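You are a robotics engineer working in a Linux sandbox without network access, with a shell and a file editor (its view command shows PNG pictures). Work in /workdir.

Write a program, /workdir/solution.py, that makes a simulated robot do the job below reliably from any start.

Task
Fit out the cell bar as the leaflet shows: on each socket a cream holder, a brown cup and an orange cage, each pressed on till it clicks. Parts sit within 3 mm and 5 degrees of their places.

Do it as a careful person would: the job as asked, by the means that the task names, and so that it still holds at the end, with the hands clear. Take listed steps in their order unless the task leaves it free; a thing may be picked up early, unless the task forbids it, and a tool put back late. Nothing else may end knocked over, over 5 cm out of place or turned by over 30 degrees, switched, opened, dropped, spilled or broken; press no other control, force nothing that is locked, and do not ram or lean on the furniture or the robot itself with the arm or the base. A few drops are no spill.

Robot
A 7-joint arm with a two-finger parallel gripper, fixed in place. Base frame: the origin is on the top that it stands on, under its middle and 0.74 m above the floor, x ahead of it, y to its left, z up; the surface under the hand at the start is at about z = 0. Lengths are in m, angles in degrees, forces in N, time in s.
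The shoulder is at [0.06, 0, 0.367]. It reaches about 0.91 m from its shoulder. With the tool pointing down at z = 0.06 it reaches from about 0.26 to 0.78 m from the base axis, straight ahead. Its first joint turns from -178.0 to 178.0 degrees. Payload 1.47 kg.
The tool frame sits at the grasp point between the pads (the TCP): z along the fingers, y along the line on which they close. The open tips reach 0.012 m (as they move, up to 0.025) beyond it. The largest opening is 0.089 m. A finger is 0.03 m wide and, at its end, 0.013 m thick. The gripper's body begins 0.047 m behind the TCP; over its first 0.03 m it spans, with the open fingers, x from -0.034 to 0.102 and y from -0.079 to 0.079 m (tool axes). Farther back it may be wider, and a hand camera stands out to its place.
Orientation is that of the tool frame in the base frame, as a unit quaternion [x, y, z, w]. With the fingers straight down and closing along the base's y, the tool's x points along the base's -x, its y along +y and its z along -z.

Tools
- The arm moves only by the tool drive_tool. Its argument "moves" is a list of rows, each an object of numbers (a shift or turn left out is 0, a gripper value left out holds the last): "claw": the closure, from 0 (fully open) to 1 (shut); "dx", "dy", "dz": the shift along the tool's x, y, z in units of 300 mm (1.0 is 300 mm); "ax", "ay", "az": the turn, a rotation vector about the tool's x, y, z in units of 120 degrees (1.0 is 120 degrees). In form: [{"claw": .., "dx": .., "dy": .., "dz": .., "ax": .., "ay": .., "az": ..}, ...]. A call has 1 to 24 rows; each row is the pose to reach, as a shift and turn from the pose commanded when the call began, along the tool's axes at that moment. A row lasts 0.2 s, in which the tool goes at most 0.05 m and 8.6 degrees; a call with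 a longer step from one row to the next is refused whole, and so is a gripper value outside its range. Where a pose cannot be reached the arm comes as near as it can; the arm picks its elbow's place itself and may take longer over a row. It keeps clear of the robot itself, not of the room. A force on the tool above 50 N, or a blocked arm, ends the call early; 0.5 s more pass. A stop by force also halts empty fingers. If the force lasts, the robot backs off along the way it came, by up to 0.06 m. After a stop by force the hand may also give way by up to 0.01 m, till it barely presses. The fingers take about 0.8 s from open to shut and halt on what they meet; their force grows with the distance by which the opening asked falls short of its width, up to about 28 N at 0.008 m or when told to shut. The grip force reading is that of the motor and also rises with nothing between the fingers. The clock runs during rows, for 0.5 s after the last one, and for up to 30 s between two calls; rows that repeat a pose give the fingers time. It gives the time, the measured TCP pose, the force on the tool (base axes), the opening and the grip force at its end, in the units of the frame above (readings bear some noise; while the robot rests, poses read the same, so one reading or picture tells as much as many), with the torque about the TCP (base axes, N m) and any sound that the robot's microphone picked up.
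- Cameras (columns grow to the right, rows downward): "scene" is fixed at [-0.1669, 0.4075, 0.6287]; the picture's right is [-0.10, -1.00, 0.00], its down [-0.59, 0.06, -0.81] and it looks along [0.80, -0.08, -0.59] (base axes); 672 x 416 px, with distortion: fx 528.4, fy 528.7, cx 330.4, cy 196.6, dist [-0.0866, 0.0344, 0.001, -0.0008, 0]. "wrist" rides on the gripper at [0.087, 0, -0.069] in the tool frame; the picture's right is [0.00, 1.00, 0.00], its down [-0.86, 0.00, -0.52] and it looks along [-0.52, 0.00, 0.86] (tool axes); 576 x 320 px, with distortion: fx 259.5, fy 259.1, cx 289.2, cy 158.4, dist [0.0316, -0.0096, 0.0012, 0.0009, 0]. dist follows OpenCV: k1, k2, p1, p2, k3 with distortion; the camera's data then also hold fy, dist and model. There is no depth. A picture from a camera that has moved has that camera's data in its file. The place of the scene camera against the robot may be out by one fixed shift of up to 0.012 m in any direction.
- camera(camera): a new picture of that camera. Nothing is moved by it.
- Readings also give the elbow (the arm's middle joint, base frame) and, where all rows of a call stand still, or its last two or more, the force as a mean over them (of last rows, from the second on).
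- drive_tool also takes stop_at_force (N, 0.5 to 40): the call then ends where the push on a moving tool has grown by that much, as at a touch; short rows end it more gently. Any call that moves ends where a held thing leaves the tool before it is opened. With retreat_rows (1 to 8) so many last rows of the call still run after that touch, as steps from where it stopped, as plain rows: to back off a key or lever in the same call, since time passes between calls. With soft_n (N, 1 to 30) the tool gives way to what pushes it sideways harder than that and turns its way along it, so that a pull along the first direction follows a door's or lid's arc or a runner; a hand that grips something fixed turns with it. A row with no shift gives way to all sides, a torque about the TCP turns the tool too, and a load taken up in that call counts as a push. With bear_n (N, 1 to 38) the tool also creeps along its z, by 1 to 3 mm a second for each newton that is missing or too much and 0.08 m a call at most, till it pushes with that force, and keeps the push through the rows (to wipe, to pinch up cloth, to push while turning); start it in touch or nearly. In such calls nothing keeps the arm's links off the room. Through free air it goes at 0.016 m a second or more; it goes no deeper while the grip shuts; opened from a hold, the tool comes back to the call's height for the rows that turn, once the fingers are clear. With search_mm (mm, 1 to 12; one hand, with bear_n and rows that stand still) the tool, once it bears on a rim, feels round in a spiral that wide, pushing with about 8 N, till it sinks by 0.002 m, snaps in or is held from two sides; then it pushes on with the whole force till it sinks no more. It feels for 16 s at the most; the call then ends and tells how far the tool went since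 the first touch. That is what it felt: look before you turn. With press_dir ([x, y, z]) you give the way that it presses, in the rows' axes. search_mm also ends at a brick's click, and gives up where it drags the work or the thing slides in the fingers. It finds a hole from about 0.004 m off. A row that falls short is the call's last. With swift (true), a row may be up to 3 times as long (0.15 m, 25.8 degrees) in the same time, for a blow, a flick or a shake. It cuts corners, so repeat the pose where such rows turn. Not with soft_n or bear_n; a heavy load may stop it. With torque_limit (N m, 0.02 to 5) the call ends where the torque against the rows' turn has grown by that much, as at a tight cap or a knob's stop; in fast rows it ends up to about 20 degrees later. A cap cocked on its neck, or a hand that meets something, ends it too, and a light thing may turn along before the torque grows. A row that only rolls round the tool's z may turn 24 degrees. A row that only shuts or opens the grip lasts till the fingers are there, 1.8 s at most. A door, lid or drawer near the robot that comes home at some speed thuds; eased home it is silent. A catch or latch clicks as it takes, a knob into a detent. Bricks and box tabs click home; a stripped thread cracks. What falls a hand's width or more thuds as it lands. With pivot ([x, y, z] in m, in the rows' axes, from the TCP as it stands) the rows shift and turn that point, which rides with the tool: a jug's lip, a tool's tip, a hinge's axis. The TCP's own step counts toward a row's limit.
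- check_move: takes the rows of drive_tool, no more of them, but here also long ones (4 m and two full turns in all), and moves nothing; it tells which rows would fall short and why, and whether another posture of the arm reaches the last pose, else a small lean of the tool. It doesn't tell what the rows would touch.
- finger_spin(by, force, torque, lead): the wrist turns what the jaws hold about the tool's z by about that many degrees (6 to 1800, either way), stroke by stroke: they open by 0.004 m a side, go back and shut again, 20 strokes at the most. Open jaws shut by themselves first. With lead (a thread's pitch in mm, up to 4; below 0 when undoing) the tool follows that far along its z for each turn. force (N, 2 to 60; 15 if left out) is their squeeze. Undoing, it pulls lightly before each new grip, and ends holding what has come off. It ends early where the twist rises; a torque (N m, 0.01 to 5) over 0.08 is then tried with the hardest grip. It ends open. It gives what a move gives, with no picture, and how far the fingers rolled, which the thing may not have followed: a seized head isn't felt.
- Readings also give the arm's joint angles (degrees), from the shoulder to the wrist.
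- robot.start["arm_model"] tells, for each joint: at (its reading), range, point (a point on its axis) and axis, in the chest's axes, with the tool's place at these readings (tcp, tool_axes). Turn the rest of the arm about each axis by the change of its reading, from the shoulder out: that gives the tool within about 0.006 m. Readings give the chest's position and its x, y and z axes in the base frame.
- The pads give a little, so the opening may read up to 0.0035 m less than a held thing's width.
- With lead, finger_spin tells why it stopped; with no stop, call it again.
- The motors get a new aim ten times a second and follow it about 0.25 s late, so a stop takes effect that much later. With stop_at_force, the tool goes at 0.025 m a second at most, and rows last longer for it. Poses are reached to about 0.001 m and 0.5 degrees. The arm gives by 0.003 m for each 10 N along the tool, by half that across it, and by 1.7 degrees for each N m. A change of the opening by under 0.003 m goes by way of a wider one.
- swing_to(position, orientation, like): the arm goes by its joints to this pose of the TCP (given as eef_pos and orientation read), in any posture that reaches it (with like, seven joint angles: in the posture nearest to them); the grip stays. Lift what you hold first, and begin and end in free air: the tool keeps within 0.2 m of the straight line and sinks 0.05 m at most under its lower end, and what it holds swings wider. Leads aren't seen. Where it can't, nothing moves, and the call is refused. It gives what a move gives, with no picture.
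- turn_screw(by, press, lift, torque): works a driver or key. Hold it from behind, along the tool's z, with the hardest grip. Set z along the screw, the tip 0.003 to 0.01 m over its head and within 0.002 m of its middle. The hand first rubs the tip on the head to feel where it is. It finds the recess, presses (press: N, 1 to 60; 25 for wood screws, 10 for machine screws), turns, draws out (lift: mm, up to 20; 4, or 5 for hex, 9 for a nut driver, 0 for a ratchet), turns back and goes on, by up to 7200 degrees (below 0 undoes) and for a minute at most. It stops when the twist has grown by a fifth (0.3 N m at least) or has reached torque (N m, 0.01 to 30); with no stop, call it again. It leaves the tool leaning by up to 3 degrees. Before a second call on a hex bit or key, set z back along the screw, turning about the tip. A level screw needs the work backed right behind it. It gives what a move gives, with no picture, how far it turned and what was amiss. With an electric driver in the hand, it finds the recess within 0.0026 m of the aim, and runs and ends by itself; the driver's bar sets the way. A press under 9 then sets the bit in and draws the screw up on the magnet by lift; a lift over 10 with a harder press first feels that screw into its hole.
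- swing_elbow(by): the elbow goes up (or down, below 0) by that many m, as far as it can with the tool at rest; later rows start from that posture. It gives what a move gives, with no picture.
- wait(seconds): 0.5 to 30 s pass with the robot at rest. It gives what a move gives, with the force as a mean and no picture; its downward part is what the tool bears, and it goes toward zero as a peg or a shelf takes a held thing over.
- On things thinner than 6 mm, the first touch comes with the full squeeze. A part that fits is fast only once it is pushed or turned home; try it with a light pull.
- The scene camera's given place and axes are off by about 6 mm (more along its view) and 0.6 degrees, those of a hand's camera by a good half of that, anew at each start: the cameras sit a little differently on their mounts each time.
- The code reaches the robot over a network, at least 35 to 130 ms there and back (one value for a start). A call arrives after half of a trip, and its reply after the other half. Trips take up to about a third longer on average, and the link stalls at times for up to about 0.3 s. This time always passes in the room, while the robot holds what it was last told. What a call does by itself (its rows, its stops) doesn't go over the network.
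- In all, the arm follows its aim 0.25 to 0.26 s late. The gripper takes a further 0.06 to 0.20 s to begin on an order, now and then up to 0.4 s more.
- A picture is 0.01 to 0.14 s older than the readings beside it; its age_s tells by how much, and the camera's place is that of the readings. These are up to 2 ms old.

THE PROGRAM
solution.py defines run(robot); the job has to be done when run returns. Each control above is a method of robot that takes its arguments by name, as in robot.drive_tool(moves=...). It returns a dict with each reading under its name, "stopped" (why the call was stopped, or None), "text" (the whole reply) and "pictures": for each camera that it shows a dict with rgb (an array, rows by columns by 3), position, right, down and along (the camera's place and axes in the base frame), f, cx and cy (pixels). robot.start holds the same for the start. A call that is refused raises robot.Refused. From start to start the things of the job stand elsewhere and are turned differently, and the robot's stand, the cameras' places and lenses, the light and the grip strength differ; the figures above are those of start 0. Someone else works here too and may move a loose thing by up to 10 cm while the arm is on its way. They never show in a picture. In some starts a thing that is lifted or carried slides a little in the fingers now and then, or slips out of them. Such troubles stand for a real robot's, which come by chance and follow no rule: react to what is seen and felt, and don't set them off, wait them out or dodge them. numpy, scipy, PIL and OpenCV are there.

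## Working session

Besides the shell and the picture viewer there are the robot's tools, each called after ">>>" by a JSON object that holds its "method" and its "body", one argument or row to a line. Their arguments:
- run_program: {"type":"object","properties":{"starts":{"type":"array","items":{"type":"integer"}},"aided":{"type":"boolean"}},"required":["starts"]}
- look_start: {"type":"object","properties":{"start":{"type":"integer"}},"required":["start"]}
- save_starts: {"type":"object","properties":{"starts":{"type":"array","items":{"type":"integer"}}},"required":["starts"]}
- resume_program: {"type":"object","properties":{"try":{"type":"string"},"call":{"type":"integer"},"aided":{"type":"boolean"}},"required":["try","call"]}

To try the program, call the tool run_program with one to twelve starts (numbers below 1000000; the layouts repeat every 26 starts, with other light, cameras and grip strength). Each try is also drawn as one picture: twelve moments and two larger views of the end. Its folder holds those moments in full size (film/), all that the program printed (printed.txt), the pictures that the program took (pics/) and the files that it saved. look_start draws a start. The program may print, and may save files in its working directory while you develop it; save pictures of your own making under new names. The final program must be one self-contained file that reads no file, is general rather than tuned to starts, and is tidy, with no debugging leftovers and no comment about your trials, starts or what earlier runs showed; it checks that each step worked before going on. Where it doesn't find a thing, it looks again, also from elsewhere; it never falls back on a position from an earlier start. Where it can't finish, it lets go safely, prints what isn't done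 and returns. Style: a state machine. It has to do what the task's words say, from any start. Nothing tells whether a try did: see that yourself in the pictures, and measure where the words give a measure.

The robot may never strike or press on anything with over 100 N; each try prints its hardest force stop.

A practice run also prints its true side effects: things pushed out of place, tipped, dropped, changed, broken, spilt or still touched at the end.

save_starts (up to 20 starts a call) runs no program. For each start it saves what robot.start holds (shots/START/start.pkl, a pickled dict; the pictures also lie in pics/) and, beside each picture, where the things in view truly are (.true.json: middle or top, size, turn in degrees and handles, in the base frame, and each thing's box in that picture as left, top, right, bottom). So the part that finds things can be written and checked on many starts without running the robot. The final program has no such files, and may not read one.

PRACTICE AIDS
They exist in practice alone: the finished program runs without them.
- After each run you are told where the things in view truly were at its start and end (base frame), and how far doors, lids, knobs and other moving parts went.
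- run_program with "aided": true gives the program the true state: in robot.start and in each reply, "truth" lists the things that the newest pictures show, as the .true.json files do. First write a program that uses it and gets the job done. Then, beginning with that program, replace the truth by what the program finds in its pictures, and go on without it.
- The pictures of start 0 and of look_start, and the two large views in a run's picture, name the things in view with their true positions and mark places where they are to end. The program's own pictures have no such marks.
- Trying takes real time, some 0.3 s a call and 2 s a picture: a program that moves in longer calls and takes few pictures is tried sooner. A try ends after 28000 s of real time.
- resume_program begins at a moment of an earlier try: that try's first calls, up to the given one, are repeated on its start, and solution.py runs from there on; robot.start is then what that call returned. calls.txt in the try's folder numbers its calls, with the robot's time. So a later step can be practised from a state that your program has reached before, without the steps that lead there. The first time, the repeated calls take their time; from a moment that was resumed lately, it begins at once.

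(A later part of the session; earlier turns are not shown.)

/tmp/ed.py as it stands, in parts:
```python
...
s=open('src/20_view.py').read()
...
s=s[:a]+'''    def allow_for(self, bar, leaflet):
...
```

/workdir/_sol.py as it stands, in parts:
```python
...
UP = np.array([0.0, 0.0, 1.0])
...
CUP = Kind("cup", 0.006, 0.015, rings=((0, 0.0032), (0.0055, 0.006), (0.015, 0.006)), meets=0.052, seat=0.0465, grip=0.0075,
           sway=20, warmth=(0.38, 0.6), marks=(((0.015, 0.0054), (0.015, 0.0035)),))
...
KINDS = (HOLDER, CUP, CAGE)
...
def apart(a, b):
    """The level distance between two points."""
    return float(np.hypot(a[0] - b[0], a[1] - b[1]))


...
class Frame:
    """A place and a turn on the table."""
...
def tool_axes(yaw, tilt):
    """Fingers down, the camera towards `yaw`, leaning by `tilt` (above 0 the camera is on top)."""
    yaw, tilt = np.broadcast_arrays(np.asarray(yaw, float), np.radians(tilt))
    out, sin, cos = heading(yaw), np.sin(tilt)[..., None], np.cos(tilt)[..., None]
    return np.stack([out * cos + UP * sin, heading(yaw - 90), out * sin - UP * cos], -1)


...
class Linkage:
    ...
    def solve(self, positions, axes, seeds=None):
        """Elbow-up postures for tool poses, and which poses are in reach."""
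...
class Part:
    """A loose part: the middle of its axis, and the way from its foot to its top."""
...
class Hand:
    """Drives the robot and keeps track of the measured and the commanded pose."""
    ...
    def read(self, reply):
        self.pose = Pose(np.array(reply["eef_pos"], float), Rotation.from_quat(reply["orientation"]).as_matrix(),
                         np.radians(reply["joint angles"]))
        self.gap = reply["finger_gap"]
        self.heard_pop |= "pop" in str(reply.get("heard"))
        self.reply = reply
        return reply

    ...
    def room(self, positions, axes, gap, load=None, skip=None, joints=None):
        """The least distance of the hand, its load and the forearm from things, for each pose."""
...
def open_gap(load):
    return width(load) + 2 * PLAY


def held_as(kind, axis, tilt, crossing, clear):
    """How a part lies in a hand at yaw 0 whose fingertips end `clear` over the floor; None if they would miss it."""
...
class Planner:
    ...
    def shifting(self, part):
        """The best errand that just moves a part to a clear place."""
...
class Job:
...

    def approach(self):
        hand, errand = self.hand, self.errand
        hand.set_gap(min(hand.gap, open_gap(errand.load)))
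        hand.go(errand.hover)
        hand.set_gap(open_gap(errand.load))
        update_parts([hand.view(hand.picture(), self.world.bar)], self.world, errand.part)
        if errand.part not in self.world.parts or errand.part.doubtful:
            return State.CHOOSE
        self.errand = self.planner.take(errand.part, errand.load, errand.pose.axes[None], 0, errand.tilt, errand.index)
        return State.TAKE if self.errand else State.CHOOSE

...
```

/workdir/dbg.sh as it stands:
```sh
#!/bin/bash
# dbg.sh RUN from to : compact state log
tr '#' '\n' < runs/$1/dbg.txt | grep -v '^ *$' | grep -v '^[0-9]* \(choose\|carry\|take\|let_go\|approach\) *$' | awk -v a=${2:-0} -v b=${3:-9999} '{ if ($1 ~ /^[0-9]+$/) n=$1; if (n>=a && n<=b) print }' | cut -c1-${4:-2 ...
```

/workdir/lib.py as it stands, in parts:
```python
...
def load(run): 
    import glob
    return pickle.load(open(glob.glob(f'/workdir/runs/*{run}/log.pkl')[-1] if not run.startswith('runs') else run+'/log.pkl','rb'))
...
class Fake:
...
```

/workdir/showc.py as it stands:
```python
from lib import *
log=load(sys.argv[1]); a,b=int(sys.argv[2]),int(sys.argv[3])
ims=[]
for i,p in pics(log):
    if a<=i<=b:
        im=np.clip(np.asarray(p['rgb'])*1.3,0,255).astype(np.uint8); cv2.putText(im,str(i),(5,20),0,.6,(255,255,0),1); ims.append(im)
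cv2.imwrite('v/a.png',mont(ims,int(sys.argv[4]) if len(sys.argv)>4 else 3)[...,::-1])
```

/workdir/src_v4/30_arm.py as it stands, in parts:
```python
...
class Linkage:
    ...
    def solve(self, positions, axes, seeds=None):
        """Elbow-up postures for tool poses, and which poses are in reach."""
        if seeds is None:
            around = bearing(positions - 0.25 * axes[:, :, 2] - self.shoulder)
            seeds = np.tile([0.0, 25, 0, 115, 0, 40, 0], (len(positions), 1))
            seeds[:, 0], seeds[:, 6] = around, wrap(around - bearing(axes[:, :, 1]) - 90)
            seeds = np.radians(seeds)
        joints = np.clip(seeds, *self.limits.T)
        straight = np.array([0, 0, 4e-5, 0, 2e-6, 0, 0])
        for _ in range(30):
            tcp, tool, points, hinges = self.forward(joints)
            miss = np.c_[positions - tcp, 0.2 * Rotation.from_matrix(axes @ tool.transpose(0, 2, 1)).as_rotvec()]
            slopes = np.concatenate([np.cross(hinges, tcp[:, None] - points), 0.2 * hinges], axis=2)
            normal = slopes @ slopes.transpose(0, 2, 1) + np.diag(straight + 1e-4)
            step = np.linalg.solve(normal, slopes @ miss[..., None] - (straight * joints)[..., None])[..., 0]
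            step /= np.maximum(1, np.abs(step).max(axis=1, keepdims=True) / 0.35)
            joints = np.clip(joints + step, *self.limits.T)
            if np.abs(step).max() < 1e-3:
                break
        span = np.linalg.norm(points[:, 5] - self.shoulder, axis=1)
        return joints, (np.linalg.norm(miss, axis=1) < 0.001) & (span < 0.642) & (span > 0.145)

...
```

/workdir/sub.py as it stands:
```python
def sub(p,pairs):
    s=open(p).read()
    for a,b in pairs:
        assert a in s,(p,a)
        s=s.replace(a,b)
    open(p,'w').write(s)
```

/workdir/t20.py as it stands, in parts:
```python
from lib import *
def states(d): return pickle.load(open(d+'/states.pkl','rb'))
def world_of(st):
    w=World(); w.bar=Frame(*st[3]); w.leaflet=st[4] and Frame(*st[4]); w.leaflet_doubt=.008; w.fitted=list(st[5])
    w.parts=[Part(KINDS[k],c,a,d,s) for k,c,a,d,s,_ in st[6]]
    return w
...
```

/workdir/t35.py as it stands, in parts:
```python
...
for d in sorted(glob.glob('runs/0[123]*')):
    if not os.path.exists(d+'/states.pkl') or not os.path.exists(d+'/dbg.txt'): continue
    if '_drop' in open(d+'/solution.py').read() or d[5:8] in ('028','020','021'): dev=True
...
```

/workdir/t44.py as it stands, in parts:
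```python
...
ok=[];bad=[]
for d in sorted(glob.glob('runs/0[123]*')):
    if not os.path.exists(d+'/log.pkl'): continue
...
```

>>> {"method": "run_program", "body": {
  "starts": [2,9,10]
}}

```text
start 2: the program ran to its end; ended at 621 s after 348 calls; force stops 0; side effects: none; picture: runs/033_start2/film.png
truly, at the start (base frame, m): cup holder middle [0.4, -0.165, 0.008], turned 106.0 degrees; cell cup middle [0.542, -0.171, 0.008], turned 106.0 degrees; queen cage middle [0.566, 0.072, 0.034], turned 57.0 degrees; cup holder middle [0.544, -0.11, 0.008], turned -92.0 degrees; cell cup middle [0.461, 0.071, 0.008], turned 21.0 degrees; queen cage middle [0.383, -0.078, 0.034], turned 127.0 degrees; cup holder middle [0.274, 0.097, 0.008], turned 162.0 degrees; cell cup middle [0.27, 0.049, 0.008], turned 110.0 degrees; queen cage middle [0.458, -0.168, 0.034], turned 171.0 degrees; cup holder middle [0.352, -0.166, 0.008], turned -96.0 degrees; queen cage middle [0.388, 0.068, 0.034], turned 132.0 degrees; cup holder middle [0.332, 0.102, 0.008], turned 99.0 degrees; cell cup middle [0.193, 0.11, 0.008], turned -166.0 degrees; queen cage middle [0.29, -0.188, 0.034], turned 171.0 degrees; cell bar leaflet middle [0.411, -0.333, 0.133], turned -180.0 degrees
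truly, at the end (base frame, m): cup holder middle [0.34, -0.025, 0.044], turned 145.0 degrees; cell cup middle [0.29, -0.025, 0.054], turned 126.0 degrees; queen cage middle [0.566, 0.072, 0.034], turned 57.0 degrees; cup holder middle [0.24, -0.025, 0.044], turned -51.0 degrees; cell cup middle [0.24, -0.025, 0.054], turned 40.0 degrees; queen cage middle [0.383, -0.078, 0.034], turned 127.0 degrees; cup holder middle [0.39, -0.025, 0.044], turned 63.0 degrees; cell cup middle [0.47, 0.087, 0.006], turned 131.0 degrees; queen cage middle [0.458, -0.168, 0.034], turned 171.0 degrees; cup holder middle [0.29, -0.025, 0.044], turned -77.0 degrees; cell cup middle [0.34, -0.025, 0.054], turned -123.0 degrees; queen cage middle [0.388, 0.068, 0.034], turned 132.0 degrees; cup holder middle [0.44, -0.025, 0.044], turned 24.0 degrees; cell cup middle [0.128, 0.125, 0.008], turned -170.0 degrees; queen cage middle [0.29, -0.188, 0.034], turned 171.0 degrees; cell bar leaflet middle [0.411, -0.333, 0.133], turned -180.0 degrees
!! faults {(0, 4): 'leaf', (0, 2): 'off', (1, 3): 'off', (2, 0): 'off'}
!! drop off holder
PRESS: the holder has slipped: the fingers are 0.0 mm apart
!! leaf holder 0.014 [ 0.405 -0.22   0.   ]
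!! drop off cup
PRESS: the cup has slipped: the fingers are 0.0 mm apart
TAKE: the fingers closed to 0.1 mm, but not on a loose cup
STUDY: the arm cannot get to where it has to look
STUDY: the arm cannot get to where it has to look
STUDY: the arm cannot get to where it has to look
STUDY: the arm cannot get to where it has to look
STUDY: the arm cannot get to where it has to look
STUDY: the arm cannot get to where it has to look
STUDY: the arm cannot get to where it has to look
STUDY: the arm cannot get to where it has to look
Not done: cage 1, cage 2, cage 3, cup 4, cage 4, cup 5, cage 5
real 619 s cpu 83 s

start 9: the program ran to its end; ended at 258 s after 139 calls; force stops 0; side effects: cell holder2 on the floor; picture: runs/033_start9/film.png
truly, at the start (base frame, m): cup holder middle [0.677, 0.205, 0.008], turned -38.0 degrees; cell cup middle [0.401, 0.236, 0.008], turned -37.0 degrees; queen cage middle [0.451, -0.047, 0.034], turned -56.0 degrees; cup holder middle [0.606, -0.006, 0.008], turned 115.0 degrees; cell cup middle [0.542, -0.052, 0.008], turned 2.0 degrees; queen cage middle [0.215, 0.063, 0.034], turned 80.0 degrees; cup holder middle [0.647, 0.044, 0.008], turned -135.0 degrees; cell cup middle [0.32, -0.041, 0.008], turned 69.0 degrees; queen cage middle [0.331, 0.181, 0.034], turned -21.0 degrees; cup holder middle [0.632, 0.175, 0.008], turned -55.0 degrees; cell cup middle [0.407, 0.135, 0.008], turned 13.0 degrees; queen cage middle [0.442, 0.007, 0.034], turned 7.0 degrees; cup holder middle [0.472, 0.223, 0.008], turned 137.0 degrees; cell cup middle [0.65, 0.114, 0.008], turned 128.0 degrees; queen cage middle [0.364, -0.035, 0.034], turned -13.0 degrees
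truly, at the end (base frame, m): cup holder middle [0.39, 0.075, 0.044], turned -38.0 degrees; cell cup middle [0.401, 0.236, 0.008], turned -37.0 degrees; queen cage middle [0.451, -0.047, 0.034], turned -56.0 degrees; cell cup middle [0.542, -0.052, 0.008], turned 2.0 degrees; queen cage middle [0.215, 0.063, 0.034], turned 80.0 degrees; cup holder middle [0.49, 0.075, 0.044], turned -125.0 degrees; queen cage middle [0.331, 0.181, 0.034], turned -21.0 degrees; cup holder middle [0.34, 0.075, 0.044], turned 174.0 degrees; cell cup middle [0.407, 0.135, 0.008], turned 13.0 degrees; queen cage middle [0.442, 0.007, 0.034], turned 7.0 degrees; cup holder middle [0.44, 0.075, 0.044], turned 127.0 degrees; cell cup middle [0.65, 0.114, 0.008], turned 128.0 degrees; queen cage middle [0.364, -0.035, 0.034], turned -13.0 degrees; cell bar leaflet middle [0.508, -0.226, 0.133], turned -173.0 degrees
!! faults {(0, 2): 'off', (0, 4): 'leaf', (1, 3): 'leaf', (2, 1): 'off'}
!! drop off holder
PRESS: the holder has slipped: the fingers are 0.1 mm apart
Not done: cup 1, cage 1, cup 2, cage 2, cup 3, cage 3, cup 4, cage 4, holder 5, cup 5, cage 5
real 276 s cpu 42 s

start 10: the program ran to its end; ended at 754 s after 423 calls; force stops 0; side effects: none; picture: runs/033_start10/film.png
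truly, at the start (base frame, m): cup holder middle [0.315, 0.177, 0.008], turned -26.0 degrees; cell cup middle [0.403, 0.182, 0.008], turned -18.0 degrees; queen cage middle [0.466, 0.165, 0.034], turned 147.0 degrees; cup holder middle [0.421, -0.022, 0.008], turned -163.0 degrees; cell cup middle [0.328, -0.067, 0.008], turned 94.0 degrees; queen cage middle [0.586, 0.224, 0.034], turned -32.0 degrees; cup holder middle [0.437, -0.066, 0.008], turned 53.0 degrees; cell cup middle [0.55, -0.002, 0.008], turned -146.0 degrees; queen cage middle [0.661, 0.063, 0.034], turned 105.0 degrees; cup holder middle [0.365, 0.195, 0.008], turned 72.0 degrees; cell cup middle [0.602, -0.055, 0.008], turned 87.0 degrees; queen cage middle [0.368, -0.109, 0.034], turned -12.0 degrees; cup holder middle [0.606, 0.166, 0.008], turned -140.0 degrees; cell cup middle [0.473, 0.028, 0.008], turned -25.0 degrees; queen cage middle [0.3, -0.013, 0.034], turned 131.0 degrees; cell bar leaflet middle [0.338, -0.255, 0.133], turned -180.0 degrees
truly, at the end (base frame, m): cup holder middle [0.54, 0.075, 0.044], turned -48.0 degrees; cell cup middle [0.54, 0.075, 0.054], turned 161.0 degrees; queen cage middle [0.44, 0.075, 0.065], turned 140.0 degrees; queen cage middle [0.39, 0.075, 0.065], turned 29.0 degrees; queen cage middle [0.34, 0.075, 0.065], turned 115.0 degrees; queen cage middle [0.49, 0.075, 0.065], turned 142.0 degrees; cell bar leaflet middle [0.338, -0.258, 0.133], turned -180.0 degrees
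!! faults {(0, 1): 'leaf', (0, 3): 'off', (1, 2): 'leaf', (2, 3): 'off'}
!! leaf holder 0.014 [ 0.334 -0.145  0.   ]
!! drop off holder
PRESS: the holder has slipped: the fingers are 0.0 mm apart
TAKE: the fingers closed to 0.3 mm, but not on a loose cup
!! leaf cup 0.011 [ 0.334 -0.148  0.   ]
!! drop off cage
PRESS: the cage has slipped: the fingers are 0.0 mm apart
Not done: cage 5
real 750 s cpu 74 s
```

```bash
cd /workdir; ./dbg.sh 033_start2 60 900 230 | grep -v 'press miss'; echo; ./dbg.sh 033_start10 100 900 230| grep -v 'press miss'
```

```text
60 recover  
63 inspect +holder(0.550,-0.099,0.009 ly152?) 
68 study +holder(0.550,-0.100,0.009 ly58) -holder(0.550,-0.099,0.009 ly152?) 
  holder(0.400,-0.163,0.008 up) -> 2 tilt 0/0 x 0.000 cost 0.8  
  holder(0.274,0.098,0.008 up) -> 3 tilt -10/-10 x 0.004 cost 3.0  
  holder(0.550,-0.100,0.009 ly58) -> None tilt 0/66 x -0.011 cost 0.6  
115 put_down 
122 study +holder(0.581,-0.090,0.008 up) -holder(0.579,-0.094,0.008 up?) 
  holder(0.581,-0.090,0.008 up) -> 4 tilt 0/0 x 0.000 cost 0.5  
!! leaf holder 0.014 [ 0.405 -0.22   0.   ]
141 put_down  
147 search  
152 search  
152 search  
156 search +holder(0.405,-0.218,0.008 up?) 
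160 study +holder(0.405,-0.218,0.008 up) -holder(0.405,-0.218,0.008 up?) 
  holder(0.405,-0.218,0.008 up) -> 4 tilt 0/0 x -0.005 cost 2.2  
185 inspect  
  cup(0.460,0.072,0.007 up) -> 0 tilt -20/-20 x 0.010 cost 5.5  
  cup(0.540,-0.169,0.007 up) -> 1 tilt -10/-10 x 0.004 cost 2.1  
  cup(0.322,-0.089,0.007 up) -> 2 tilt 0/0 x 0.005 cost 1.5  
  cup(0.271,0.049,0.007 up) -> 3 tilt -10/-10 x 0.004 cost 3.6  
241 press 
!! drop off cup
PRESS: the cup has slipped: the fingers are 0.0 mm apart
247 recover  
250 inspect  
255 push_home A cup sits badly on its socket.
+cup(0.390,-0.024,0.057 up) 
272 put_down 
279 study +cup(0.470,0.089,0.006 ly-140) -cup(0.470,0.088,0.007 up?) 
  cup(0.193,0.111,0.007 up) -> 3 tilt -20/-20 x 0.010 cost 5.5  
291 take TAKE: the fingers closed to 0.1 mm, but not on a loose cup
296 recover  
299 inspect +cup(0.128,0.125,0.007 up?) -cup(0.193,0.111,0.007 up?) 
304 study STUDY: the arm cannot get to where it has to look
304 recover  
306 search +cup(0.128,0.125,0.007 up?) 
310 study STUDY: the arm cannot get to where it has to look
310 recover  
312 search +cup(0.128,0.125,0.007 up?) 
316 study STUDY: the arm cannot get to where it has to look
316 recover  
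318 search +cup(0.128,0.125,0.007 up?) 
322 study STUDY: the arm cannot get to where it has to look
322 recover  
324 search +cup(0.128,0.125,0.007 up?) 
328 study STUDY: the arm cannot get to where it has to look
328 recover  
330 search +cup(0.128,0.125,0.007 up?) 
334 study STUDY: the arm cannot get to where it has to look
334 recover  
336 search +cup(0.128,0.125,0.007 up?) 
340 study STUDY: the arm cannot get to where it has to look
340 recover  
342 search +cup(0.128,0.125,0.007 up?) 
346 study STUDY: the arm cannot get to where it has to look
346 recover  
348 park  Not done: cage 1, cage 2, cage 3, cup 4, cage 4, cup 5, cage 5

109 press 
!! drop off holder
PRESS: the holder has slipped: the fingers are 0.0 mm apart
114 recover  
117 inspect +holder(0.527,0.165,0.008 up?) 
122 study +holder(0.527,0.165,0.008 up) -holder(0.527,0.165,0.008 up?) 
  holder(0.527,0.165,0.008 up) -> 3 tilt 0/0 x 0.000 cost 0.6  
  holder(0.334,-0.146,0.008 up) -> 4 tilt 0/0 x 0.000 cost 5.4  
161 inspect  
  cup(0.549,-0.001,0.007 up) -> 0 tilt 0/0 x 0.000 cost 0.0  
169 take TAKE: the fingers closed to 0.3 mm, but not on a loose cup
174 recover  
177 inspect +cup(0.606,-0.004,0.007 up?) -cup(0.550,-0.002,0.007 up?) 
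182 study +cup(0.607,-0.004,0.007 up) -cup(0.606,-0.004,0.007 up?) 
  cup(0.601,-0.053,0.007 up) -> 0 tilt 0/0 x 0.000 cost 0.0  
  cup(0.607,-0.004,0.007 up) -> 1 tilt 0/0 x 0.000 cost 0.0  
  cup(0.403,0.181,0.007 up) -> 2 tilt 0/0 x 0.000 cost 0.1  
!! leaf cup 0.011 [ 0.334 -0.148  0.   ]
225 put_down  
232 search  
237 search  
241 search +cup(0.334,-0.148,0.007 up?) 
245 study +cup(0.335,-0.149,0.007 up) -cup(0.334,-0.148,0.007 up?) 
  cup(0.328,-0.066,0.007 up) -> 2 tilt 0/0 x 0.000 cost 0.2  
  cup(0.474,0.029,0.007 up) -> 3 tilt 0/0 x 0.013 cost 4.5  
  cup(0.335,-0.149,0.007 up) -> 4 tilt 0/0 x -0.005 cost 5.9  
295 inspect  
  cage(0.661,0.063,0.034 up) -> 0 tilt 0/0 x 0.000 cost 0.0  
  cage(0.586,0.226,0.034 up) -> 1 tilt 0/0 x 0.000 cost 0.4  
  cage(0.466,0.166,0.034 up) -> 2 tilt 0/0 x 0.000 cost 0.0  
  cage(0.368,-0.109,0.034 up) -> 3 tilt 0/0 x 0.000 cost 0.1  
352 press 
!! drop off cage
PRESS: the cage has slipped: the fingers are 0.0 mm apart
358 recover  
361 inspect  
366 search  
370 search  
374 search  
378 search  
382 search  
386 search  
386 search  
390 search  
395 search  
395 search  
399 search  
403 search  
  cage(0.299,-0.012,0.034 up) -> 3 tilt -10/-10 x 0.006 cost 2.6  
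423 choose No cage is to be found.
423 park  Not done: cage 5
```

View /workdir/runs/033_start10/film.png

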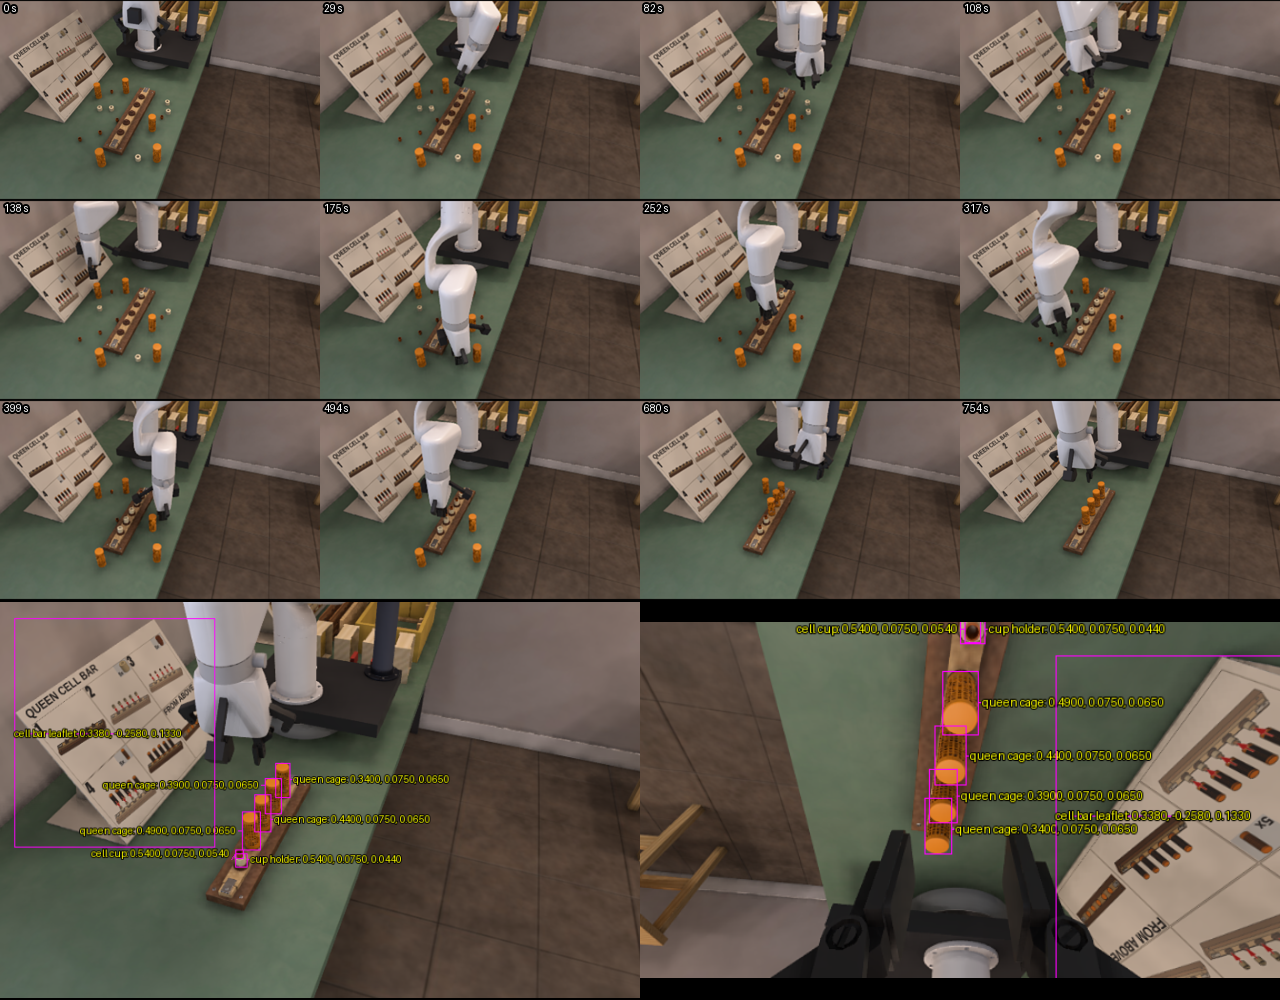

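```bash
cd /workdir; python showc.py 033_start10 358 410 4
```

```text
(no output)
```

View /workdir/v/a.png

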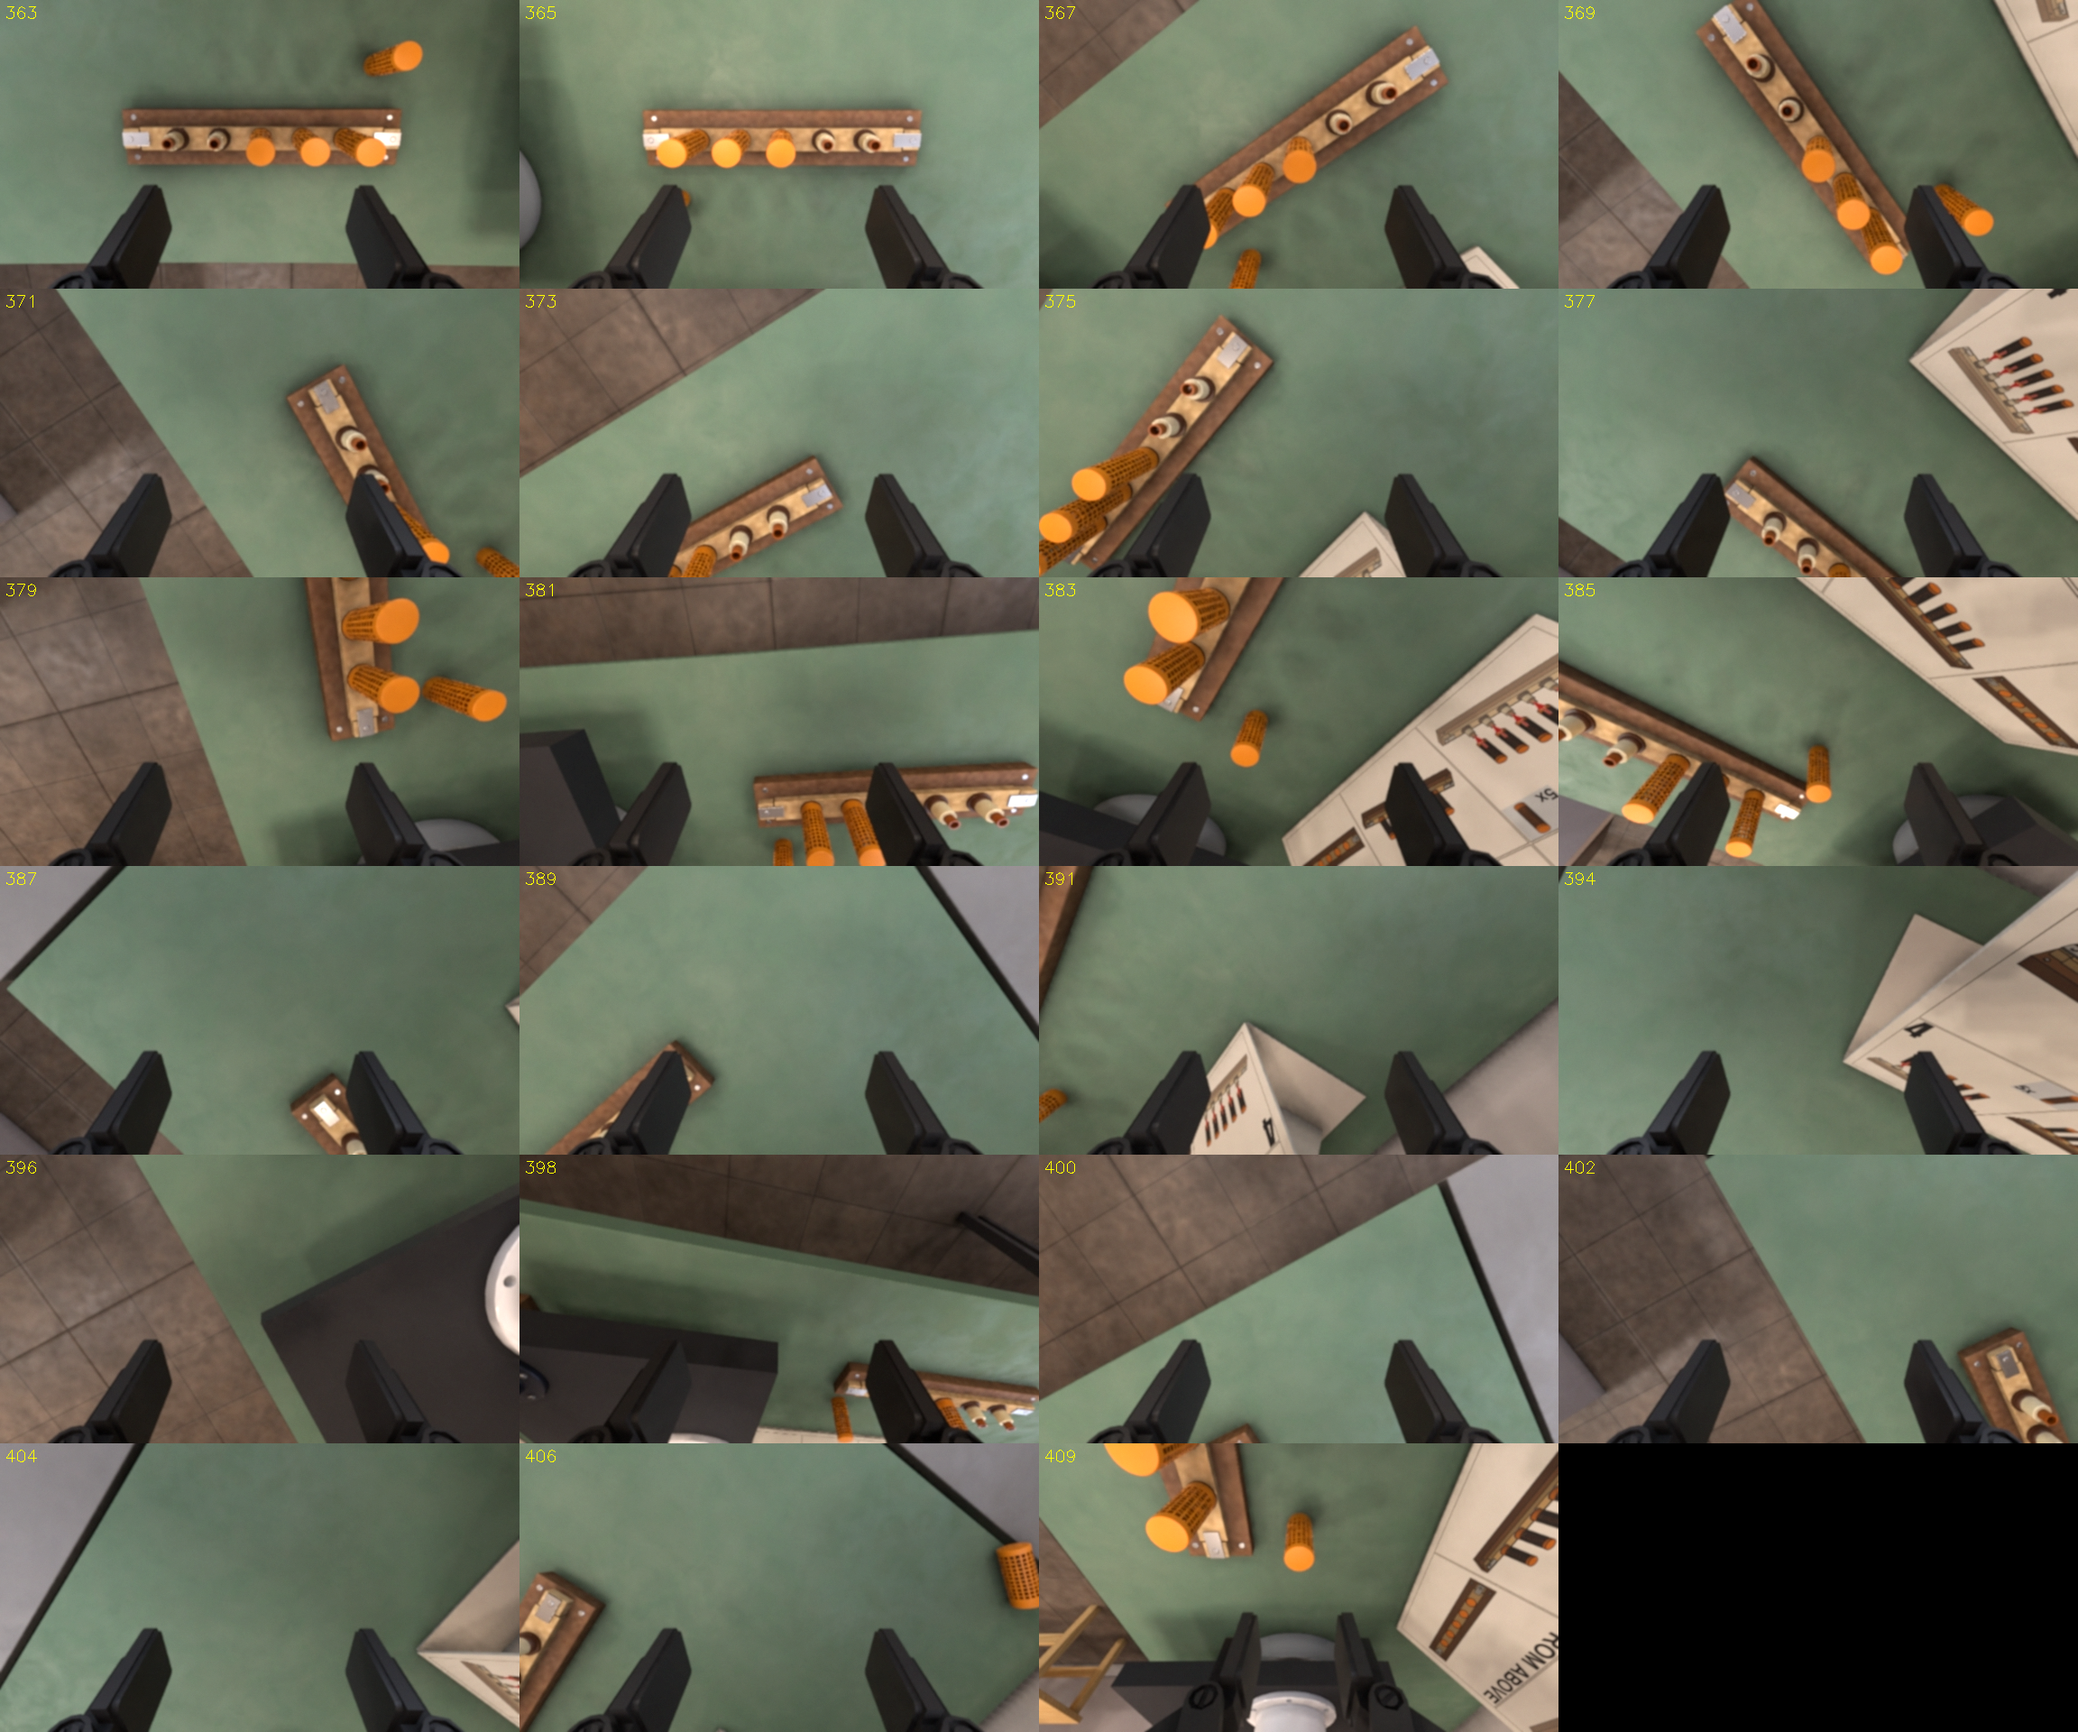

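```bash
cd /workdir; cat > t48.py <<'E'
from t20 import *
n=0;mv=[]
for d in sorted(glob.glob('runs/0[123]*')):
    if not os.path.exists(d+'/states.pkl') or not os.path.exists(d+'/dbg.txt'): continue
    txt=open(d+'/dbg.txt').read()
    S=states(d); n+=1
    if len(S[0])<7: continue
    for a,b in zip(S,S[1:]):
        if a[1] in('approach','take') and b[1] in ('choose','recover'):
            t=[p for p in a[6] if p[5]]
            if not t or t[0][4]: continue
            t=t[0]; later=S[S.index(b) if False else [i for i,s in enumerate(S) if s is b][0]:][:9]
            olds=[p[1] for p in a[6]]
            new=[p for s in later for p in s[6] if p[0]==t[0] and all(apart(p[1],o)>.006 for o in olds) and apart(p[1],t[1])<.12]
            if new: print(d[5:],a[0],a[1],KINDS[t[0]].name,t[1][:2].round(3),'->',new[0][1][:2].round(3),round(apart(new[0][1],t[1]),3))
print(n)
E
python t48.py; cat t28.py
```

```text
017_start14 37 take holder [0.469 0.239] -> [0.43  0.273] 0.052
017_start17 36 take holder [ 0.491 -0.178] -> [ 0.531 -0.216] 0.055
019_start14 23 take holder [0.687 0.163] -> [0.688 0.078] 0.085
019_start19 78 take holder [0.234 0.537] -> [0.269 0.496] 0.054
024_start45 21 take holder [0.008 0.381] -> [0.055 0.302] 0.092
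024_start49 97 take cup [0.543 0.159] -> [0.559 0.109] 0.053
025_start50 23 take holder [ 0.42 -0.01] -> [ 0.404 -0.069] 0.061
025_start57 50 take holder [0.441 0.156] -> [0.519 0.137] 0.081
026_start64 22 take holder [ 0.479 -0.074] -> [ 0.417 -0.033] 0.074
026_start68 286 take cage [ 0.593 -0.053] -> [ 0.615 -0.024] 0.036
026_start70 86 take holder [0.422 0.146] -> [0.382 0.087] 0.072
029_start18 574 approach cage [ 0.654 -0.066] -> [ 0.67  -0.068] 0.016
029_start3 66 take holder [ 0.36  -0.491] -> [ 0.386 -0.418] 0.078
029_start4 50 take holder [0.429 0.36 ] -> [0.474 0.336] 0.051
031_start16 113 take cup [ 0.532 -0.136] -> [ 0.568 -0.217] 0.089
031_start17 52 take holder [ 0.309 -0.099] -> [ 0.253 -0.118] 0.059
031_start2 386 approach cage [ 0.383 -0.077] -> [ 0.469 -0.143] 0.109
031_start3 180 approach cup [ 0.262 -0.711] -> [ 0.264 -0.745] 0.034
032_start22 50 take holder [ 0.528 -0.171] -> [ 0.445 -0.144] 0.087
032_start9 96 take holder [0.472 0.223] -> [0.418 0.186] 0.066
033_start10 169 take cup [ 0.55  -0.002] -> [ 0.606 -0.004] 0.056
033_start2 291 take cup [0.193 0.111] -> [0.128 0.125] 0.067
84
# offline: how often can a dropped part be freed?
from t20 import *
from multiprocessing import Pool
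import collections
RUNS=sorted(glob.glob('runs/025_*')+glob.glob('runs/026_*')+glob.glob('runs/024_*'))
_c={}
def base(d):
    if d not in _c:
        log=load(d); S=states(d)
        k=next(i for i,s in enumerate(S) if s[1]=='choose')
        st=S[k]; w=world_of(st)
        V=[view_at(log,i,st[2],w.bar) for i in range(st[0]) if log[i][0]=='camera' and 'wrist' in log[i][2]['pictures']]
        start={k:v for k,v in log[0][2].items()}
        _c[d]=(start,S,find_table(V,w))
    return _c[d]
def scene(seed):
    r=np.random.default_rng(seed); d=RUNS[seed%len(RUNS)]
    start,S,tab=base(d)
    st=[s for s in S if s[1]=='take']; st=st[r.integers(len(st))]
    w=world_of(st); w.table=tab
    src=next(p for p,q in zip(w.parts,st[6]) if q[5]); w.parts.remove(src); kind=src.kind
    w.parts=[p for p in w.parts if not p.doubtful]
    idx=[k for k in range(5) if w.fitted[k]==KINDS.index(kind)]
    if not idx: return None
    h=Hand(Fake(start),w); index=min(idx,key=lambda k: apart(w.socket(k),h.linkage.shoulder))
    u=r.random(); axis=heading(r.uniform(0,360)) if u<.75 or kind is CAGE else -UP if u<.9 else UP
    t=r.choice([0,r.random()]); pos=at_height(src.centre*(1-t)+t*w.socket(index),0)
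    way=heading(r.uniform(0,360)); dist=r.exponential(.1)
    if abs(axis[2])<.5 and r.random()<.5: way=np.cross(axis,UP)
    def mk(p): 
        q=Part(kind,p+UP*(kind.radius if abs(axis[2])<.5 else kind.height/2),axis,False,True); return q
    def pts(q): return np.vstack(list(q.outline(12,[(z,kind.radius) for z in np.linspace(0,kind.height,8)])))
    err=r.uniform(-.002,.002)
    def free(p):
        q=pts(mk(p)); w.leaflet_doubt=err+0.011*(kind is not CAGE or q[:,2].max()<.03); out=w.distance(q).min()>0.0003; w.leaflet_doubt=.008; return out
    n=0
    while not free(pos) and n<200: pos=pos+way*.002; n+=1
    if n>=200: return None
    hit=False
    for _ in range(int(dist/.001)):
        if not free(pos+way*.001): hit=True; break
        pos=pos+way*.001
    if hit and r.random()<.5:
        p2=pos-way*r.exponential(.01)
        if free(p2): pos=p2
    if np.min(np.linalg.norm(w.table-pos,axis=1))>.05: return None
    part=mk(pos); w.parts.append(part)
    return w,h,part,index,d
def why(w,p):
    c=p.centre[None]; out=[]
    if w.bar_distance(c)[0]<.05: out.append('bar')
    if box_distance(c+.07*UP,*PLATE)[0]<.05: out.append('plate')
    elif w.fixed_distance(c)[0]<.04: out.append('leaf/fence')
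    if any(apart(q.centre,p.centre)<.05 for q in w.parts if q is not p): out.append('part')
    r=np.hypot(*p.centre[:2]); out+=['far']*int(r>.75)+['near']*int(r<.25)
    return '+'.join(out)
def one(seed):
    s=scene(seed)
    if not s: return None
    w,h,part,index,d=s; P=Planner(h,w); t=time.time()
    e=(P.fitting([part],index) if part.upright else None) or P.freeing([part])
    res='none' if not e else 'fit' if e.index is not None else 'other' if e.part is not part else 'tip' if e.tilt==STEEPEST else 'shift'
    if e and e.index is None:
        w.parts.remove(e.part)
        try: P.clearing(e.load,e.tilt,e.hover.position)
        except Trouble: res+='/noplace'
    return seed,part.kind.name,'ly' if part.lying else 'up' if part.upright else 'dn',res,why(w,part),part.centre.round(3),round(time.time()-t,1)
if __name__=='__main__':
    with Pool(os.cpu_count()) as p: R=[r for r in p.map(one,sorted(range(int(sys.argv[1])),key=lambda s:s%len(RUNS)),chunksize=10) if r]
    print(len(R),collections.Counter(r[3] for r in R),'max t',max(r[6] for r in R))
    print(collections.Counter((r[1],r[4]) for r in R if r[3] not in('fit','tip','shift')).most_common())
    pickle.dump(R,open('/tmp/cov.pkl','wb'))
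```

```bash
cd /workdir; cat > t49.py <<'E'
from t20 import *
import _sol
from multiprocessing import Pool
d='runs/033_start2'; log=load(d); S=states(d); start=log[0][2]; del log
st=[s for s in S if s[0]==304][0]
if len(sys.argv)>2: _sol.ODD_STYLES=_sol.ODD_STYLES+eval(sys.argv[2])
def one(a):
    x,y,kind,axis=a; kind=KINDS[kind]
    w=world_of(st); w.parts=[]; w.bar=Frame(np.array([.44,0.02,0]),0.); w.leaflet=Frame(np.array([.5,-.25,0]),180.)
    if np.hypot(x,y)<.112+kind.radius: return ' . '
    h=Hand(Fake(start),w); P=Planner(h,w)
    p=Part(kind,np.array([x,y,kind.height/2 if axis[2] else kind.radius]),np.array(axis,float),False,True); w.parts=[p]
    e=P.shifting(p)
    return '%3d'%e.tilt if e else ' X '
if __name__=='__main__':
    xs=np.arange(.08,.175,.01); ys=np.arange(.22,-.17,-.04)
    for kind,axis in eval(sys.argv[1]):
        with Pool(2) as P: R=P.map(one,[(x,y,kind,axis) for y in ys for x in xs])
        print(KINDS[kind].name,axis); print('     ',' '.join('%3d'%(x*100+.5) for x in xs))
        for i,y in enumerate(ys): print('%5.2f'%y,' '.join(R[i*len(xs):(i+1)*len(xs)]))
E
export OMP_NUM_THREADS=1; time python t49.py "[(1,(0,0,1)),(2,(0,0,1))]"; python t49.py "[(1,(0,0,1)),(2,(0,0,1))]" "((50,-.012,13),(58,-.011,13),(66,-.011,13),(66,-.014,14))"
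```

```text
cup (0, 0, 1)
        8   9  10  11  12  13  14  15  16  17
 0.22 -40 -40 -40 -40 -40 -40 -30 -30 -20 -10
 0.18  X   X   X   X   X   X  -40 -30 -30 -20
 0.14  X   X   X   X   X   X  -40 -30 -30 -20
 0.10  X   X   X   X   X   X  -40 -30 -30 -30
 0.06  .   .   .   X   X   X   X  -30 -30 -30
 0.02  .   .   .   .   X   X   X   X   X  -30
-0.02  .   .   .   .   X   X   X  -40 -30 -30
-0.06  .   .   .   X   X   X  -40 -30 -30 -30
-0.10  X   X   X   X   X   X  -40 -30 -30 -30
-0.14 -30 -30 -30 -30 -30 -30 -30 -30 -20 -20
cage (0, 0, 1)
        8   9  10  11  12  13  14  15  16  17
 0.22 -20 -20 -20 -20 -20 -30 -10 -10 -10 -10
 0.18  X   X   X   X   X   X   X  -30 -40 -20
 0.14  X   X   X   X   X   X   X  -30 -40 -20
 0.10  X   X   X   X   X   X   X  -30 -40 -30
 0.06  .   .   .   .   X   X   X  -30 -40 -30
 0.02  .   .   .   .   .   X   X  -30 -40 -30
-0.02  .   .   .   .   .   X   X  -30 -40 -30
-0.06  .   .   .   .   X   X   X  -30 -40 -30
-0.10  X   X   X   X   X   X   X  -30 -40 -30
-0.14 -30 -30 -30 -30 -30 -30 -20 -20 -20 -20
cup (0, 0, 1)
        8   9  10  11  12  13  14  15  16  17
 0.22 -40 -40 -40 -40 -40 -40 -30 -30 -20 -10
 0.18  X   X   X   X   X   X  -40 -30 -30 -20
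 0.14  X   X   X   X   X   X  -40 -30 -30 -20
 0.10  X   X   X   X   X   X  -40 -30 -30 -30
 0.06  .   .   .   X   X   X   X  -30 -30 -30
 0.02  .   .   .   .   X   X   X   X   X  -30
-0.02  .   .   .   .   X   X   X  -40 -30 -30
-0.06  .   .   .   X   X   X  -40 -30 -30 -30
-0.10  X   X   X   X   X   X  -40 -30 -30 -30
-0.14 -30 -30 -30 -30 -30 -30 -30 -30 -20 -20
cage (0, 0, 1)
        8   9  10  11  12  13  14  15  16  17
 0.22 -20 -20 -20 -20 -20 -30 -10 -10 -10 -10
 0.18  X   X   X   X   X   X   X  -30 -40 -20
 0.14  X   X   X   X   X   X   X  -30 -40 -20
 0.10  X   X   X   X   X   X   X  -30 -40 -30
 0.06  .   .   .   .   X   X   X  -30 -40 -30
 0.02  .   .   .   .   .   X   X  -30 -40 -30
-0.02  .   .   .   .   .   X   X  -30 -40 -30
-0.06  .   .   .   .   X   X   X  -30 -40 -30
-0.10  X   X   X   X   X   X   X  -30 -40 -30
-0.14 -30 -30 -30 -30 -30 -30 -20 -20 -20 -20
real	0m49.176s
user	1m22.431s
sys	0m8.676s
```

```bash
cd /workdir; cat > t50.py <<'E'
from t20 import *
d='runs/033_start2'; log=load(d); S=states(d); start=log[0][2]
print(start['arm_model']['range'])
st=[s for s in S if s[0]==304][0]
w=world_of(st); w.parts=[]; w.bar=Frame(np.array([.44,0.02,0]),0.); w.leaflet=Frame(np.array([.5,-.25,0]),180.)
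h=Hand(Fake(start),w); P=Planner(h,w)
p=Part(CUP,np.array([.128,.125,.0075]),UP,False,True); w.parts=[p]
for tilt,cr in ((50,-.012),(58,-.011),(66,-.011),(-50,.012),(-55,.012)):
    load=held_as(CUP,UP,tilt,cr,.0035)
    if not load: print(tilt,'none'); continue
    yaws=np.arange(120,260,10.)+(180 if tilt<0 else 0)
    axes=tool_axes(yaws,tilt); ends=p.centre-axes@load.centre
    J,ok=h.linkage.solve(ends,axes)
    r0=h.room(ends,axes,open_gap(load),None,p); r1=h.room(ends,axes,open_gap(load),None,p,J)
    print(tilt)
    for k in range(len(yaws)):
        if r0[k]>-.004: print('  ',yaws[k],ok[k],r0[k].round(4),r1[k].round(4),np.degrees(J[k]).round())
E
python t50.py
```

```text
[[-175.0, 175.0], [-116.0, 118.0], [-175.0, 175.0], [-3.0, 181.0], [-175.0, 175.0], [-95.0, 178.0], [-175.0, 175.0]]
50
   170.0 False 0.0009 0.0009 [  12.   30.   10.  156.   30.   43. -172.]
   180.0 False 0.0097 0.0097 [  19.   30.    9.  153.   25.   45. -172.]
   190.0 False 0.0009 0.0009 [  26.   31.    7.  151.   20.   47. -172.]
58
   160.0 False 0.0017 0.0017 [   1.   36.   11.  152.   29.   48. -172.]
   170.0 False 0.0118 0.0033 [   9.   37.    9.  149.   25.   51. -172.]
   180.0 False 0.012 0.012 [  17.   37.    8.  146.   21.   54. -172.]
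   190.0 False 0.0118 0.0118 [  24.   38.    7.  143.   17.   56. -172.]
   200.0 False 0.0017 0.0017 [  30.   38.    6.  141.   13.   58. -172.]
66
   150.0 False -0.0006 -0.0227 [ -11.   43.   13.  148.   27.   52. -172.]
   160.0 False 0.0051 -0.0227 [  -2.   43.   10.  145.   24.   56. -172.]
   170.0 False 0.0076 -0.0054 [   7.   44.    9.  141.   22.   59. -172.]
   180.0 False 0.0076 0.0076 [  15.   44.    7.  138.   18.   62. -172.]
   190.0 False 0.0076 0.0076 [  22.   45.    7.  136.   15.   65. -172.]
   200.0 False 0.0076 0.0076 [  29.   45.    6.  133.   11.   67. -172.]
   210.0 False -0.0006 -0.0006 [  35.   46.    6.  132.    7.   68. -172.]
-50
-55
```

```bash
cd /workdir; PYTHONPATH=. python - <<'E'
from sub import sub
sub('src/30_arm.py',[
("""        for _ in range(30):
            tcp, tool""","""        for count in range(30):
            tcp, tool"""),
("""            normal = slopes @""","""            if count > 8:         # a joint that has run against its end stays there
                slopes[np.any(joints[..., None] == self.limits, axis=2)] = 0
            normal = slopes @""")])
E
python t50.py | head -30; export OMP_NUM_THREADS=1;  python t49.py "[(1,(0,0,1)),(0,(0,0,1)),(0,(1,0,0))]" "((50,-.012,13),(58,-.011,13),(66,-.011,13),(66,-.014,14))"
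```

```text
[[-175.0, 175.0], [-116.0, 118.0], [-175.0, 175.0], [-3.0, 181.0], [-175.0, 175.0], [-95.0, 178.0], [-175.0, 175.0]]
50
   170.0 True 0.0009 0.0009 [   2.   31.   18.  156.   22.   41. -172.]
   180.0 True 0.0097 0.0097 [  11.   31.   15.  154.   19.   44. -172.]
   190.0 True 0.0009 0.0009 [  18.   32.   13.  151.   14.   46. -172.]
58
   160.0 True 0.0017 0.0017 [  -8.   38.   18.  152.   22.   46. -172.]
   170.0 True 0.0118 0.0033 [   1.   38.   15.  149.   19.   49. -172.]
   180.0 True 0.012 0.012 [  10.   38.   13.  146.   16.   52. -172.]
   190.0 True 0.0118 0.0118 [  18.   38.   12.  144.   12.   55. -172.]
   200.0 True 0.0017 0.0017 [  24.   39.   11.  141.    9.   57. -172.]
66
   150.0 True -0.0006 -0.0227 [ -19.   45.   18.  149.   21.   50. -172.]
   160.0 True 0.0051 -0.0227 [  -9.   44.   15.  145.   19.   54. -172.]
   170.0 True 0.0076 -0.0054 [   1.   44.   13.  142.   17.   58. -172.]
   180.0 True 0.0076 0.0076 [   9.   45.   12.  139.   14.   61. -172.]
   190.0 True 0.0076 0.0076 [  17.   45.   11.  136.   11.   64. -172.]
   200.0 True 0.0076 0.0076 [  24.   46.   10.  134.    8.   66. -172.]
   210.0 True -0.0006 -0.0006 [  30.   46.   10.  132.    4.   68. -172.]
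-50
-55
cup (0, 0, 1)
        8   9  10  11  12  13  14  15  16  17
 0.22 -40 -40 -40 -40 -40 -40 -30 -30 -20 -10
 0.18  66  66  66  66  66  50 -40 -30 -30 -20
 0.14  X   X   66  66  50  50 -40 -30 -30 -20
 0.10  X   X   X   66  50  50 -40 -30 -30 -30
 0.06  .   .   .   X   66  50  50 -30 -30 -30
 0.02  .   .   .   .   X   50  50  50  40 -30
-0.02  .   .   .   .   X   50  50 -40 -30 -30
-0.06  .   .   .   X   66  50 -40 -30 -30 -30
-0.10  X   X   66  66  50  50 -40 -30 -30 -30
-0.14 -30 -30 -30 -30 -30 -30 -30 -30 -20 -20
holder (0, 0, 1)
        8   9  10  11  12  13  14  15  16  17
 0.22 -40 -40 -40 -40 -40 -40 -30 -30 -20 -10
 0.18  66  66  66  66  66  50 -40 -30 -30 -20
 0.14  X   X   66  66  50  50 -40 -30 -30 -20
 0.10  X   X   X   66  50  50 -40 -30 -30 -30
 0.06  .   .   .   X   66  50  50 -30 -30 -30
 0.02  .   .   .   .   X   50  50  50  40 -30
-0.02  .   .   .   .   X   50  50 -40 -30 -30
-0.06  .   .   .   X   66  50 -40 -30 -30 -30
-0.10  X   X   66  66  50  50 -40 -30 -30 -30
-0.14 -30 -30 -30 -30 -30 -30 -30 -30 -20 -20
holder (1, 0, 0)
        8   9  10  11  12  13  14  15  16  17
 0.22  40  40  40  40  40  40  40 -30 -30 -20
 0.18  66  66  66  66  50  50 -40 -30 -30 -20
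 0.14  X   X   66  66  50  50 -40 -30 -30 -20
 0.10  X   X   X   66  50  50 -40 -30 -30 -30
 0.06  .   .   .   X   66  50  50 -30 -30 -30
 0.02  .   .   .   .   X   50  50  50  40 -30
-0.02  .   .   .   .   X   50  50 -30 -30 -30
-0.06  .   .   .   X   66  50 -40 -30 -30 -30
-0.10  X   X   66  66  50  50  40 -30 -30 -30
-0.14 -30 -30 -30 -30 -30 -30 -30 -30 -30 -20
```

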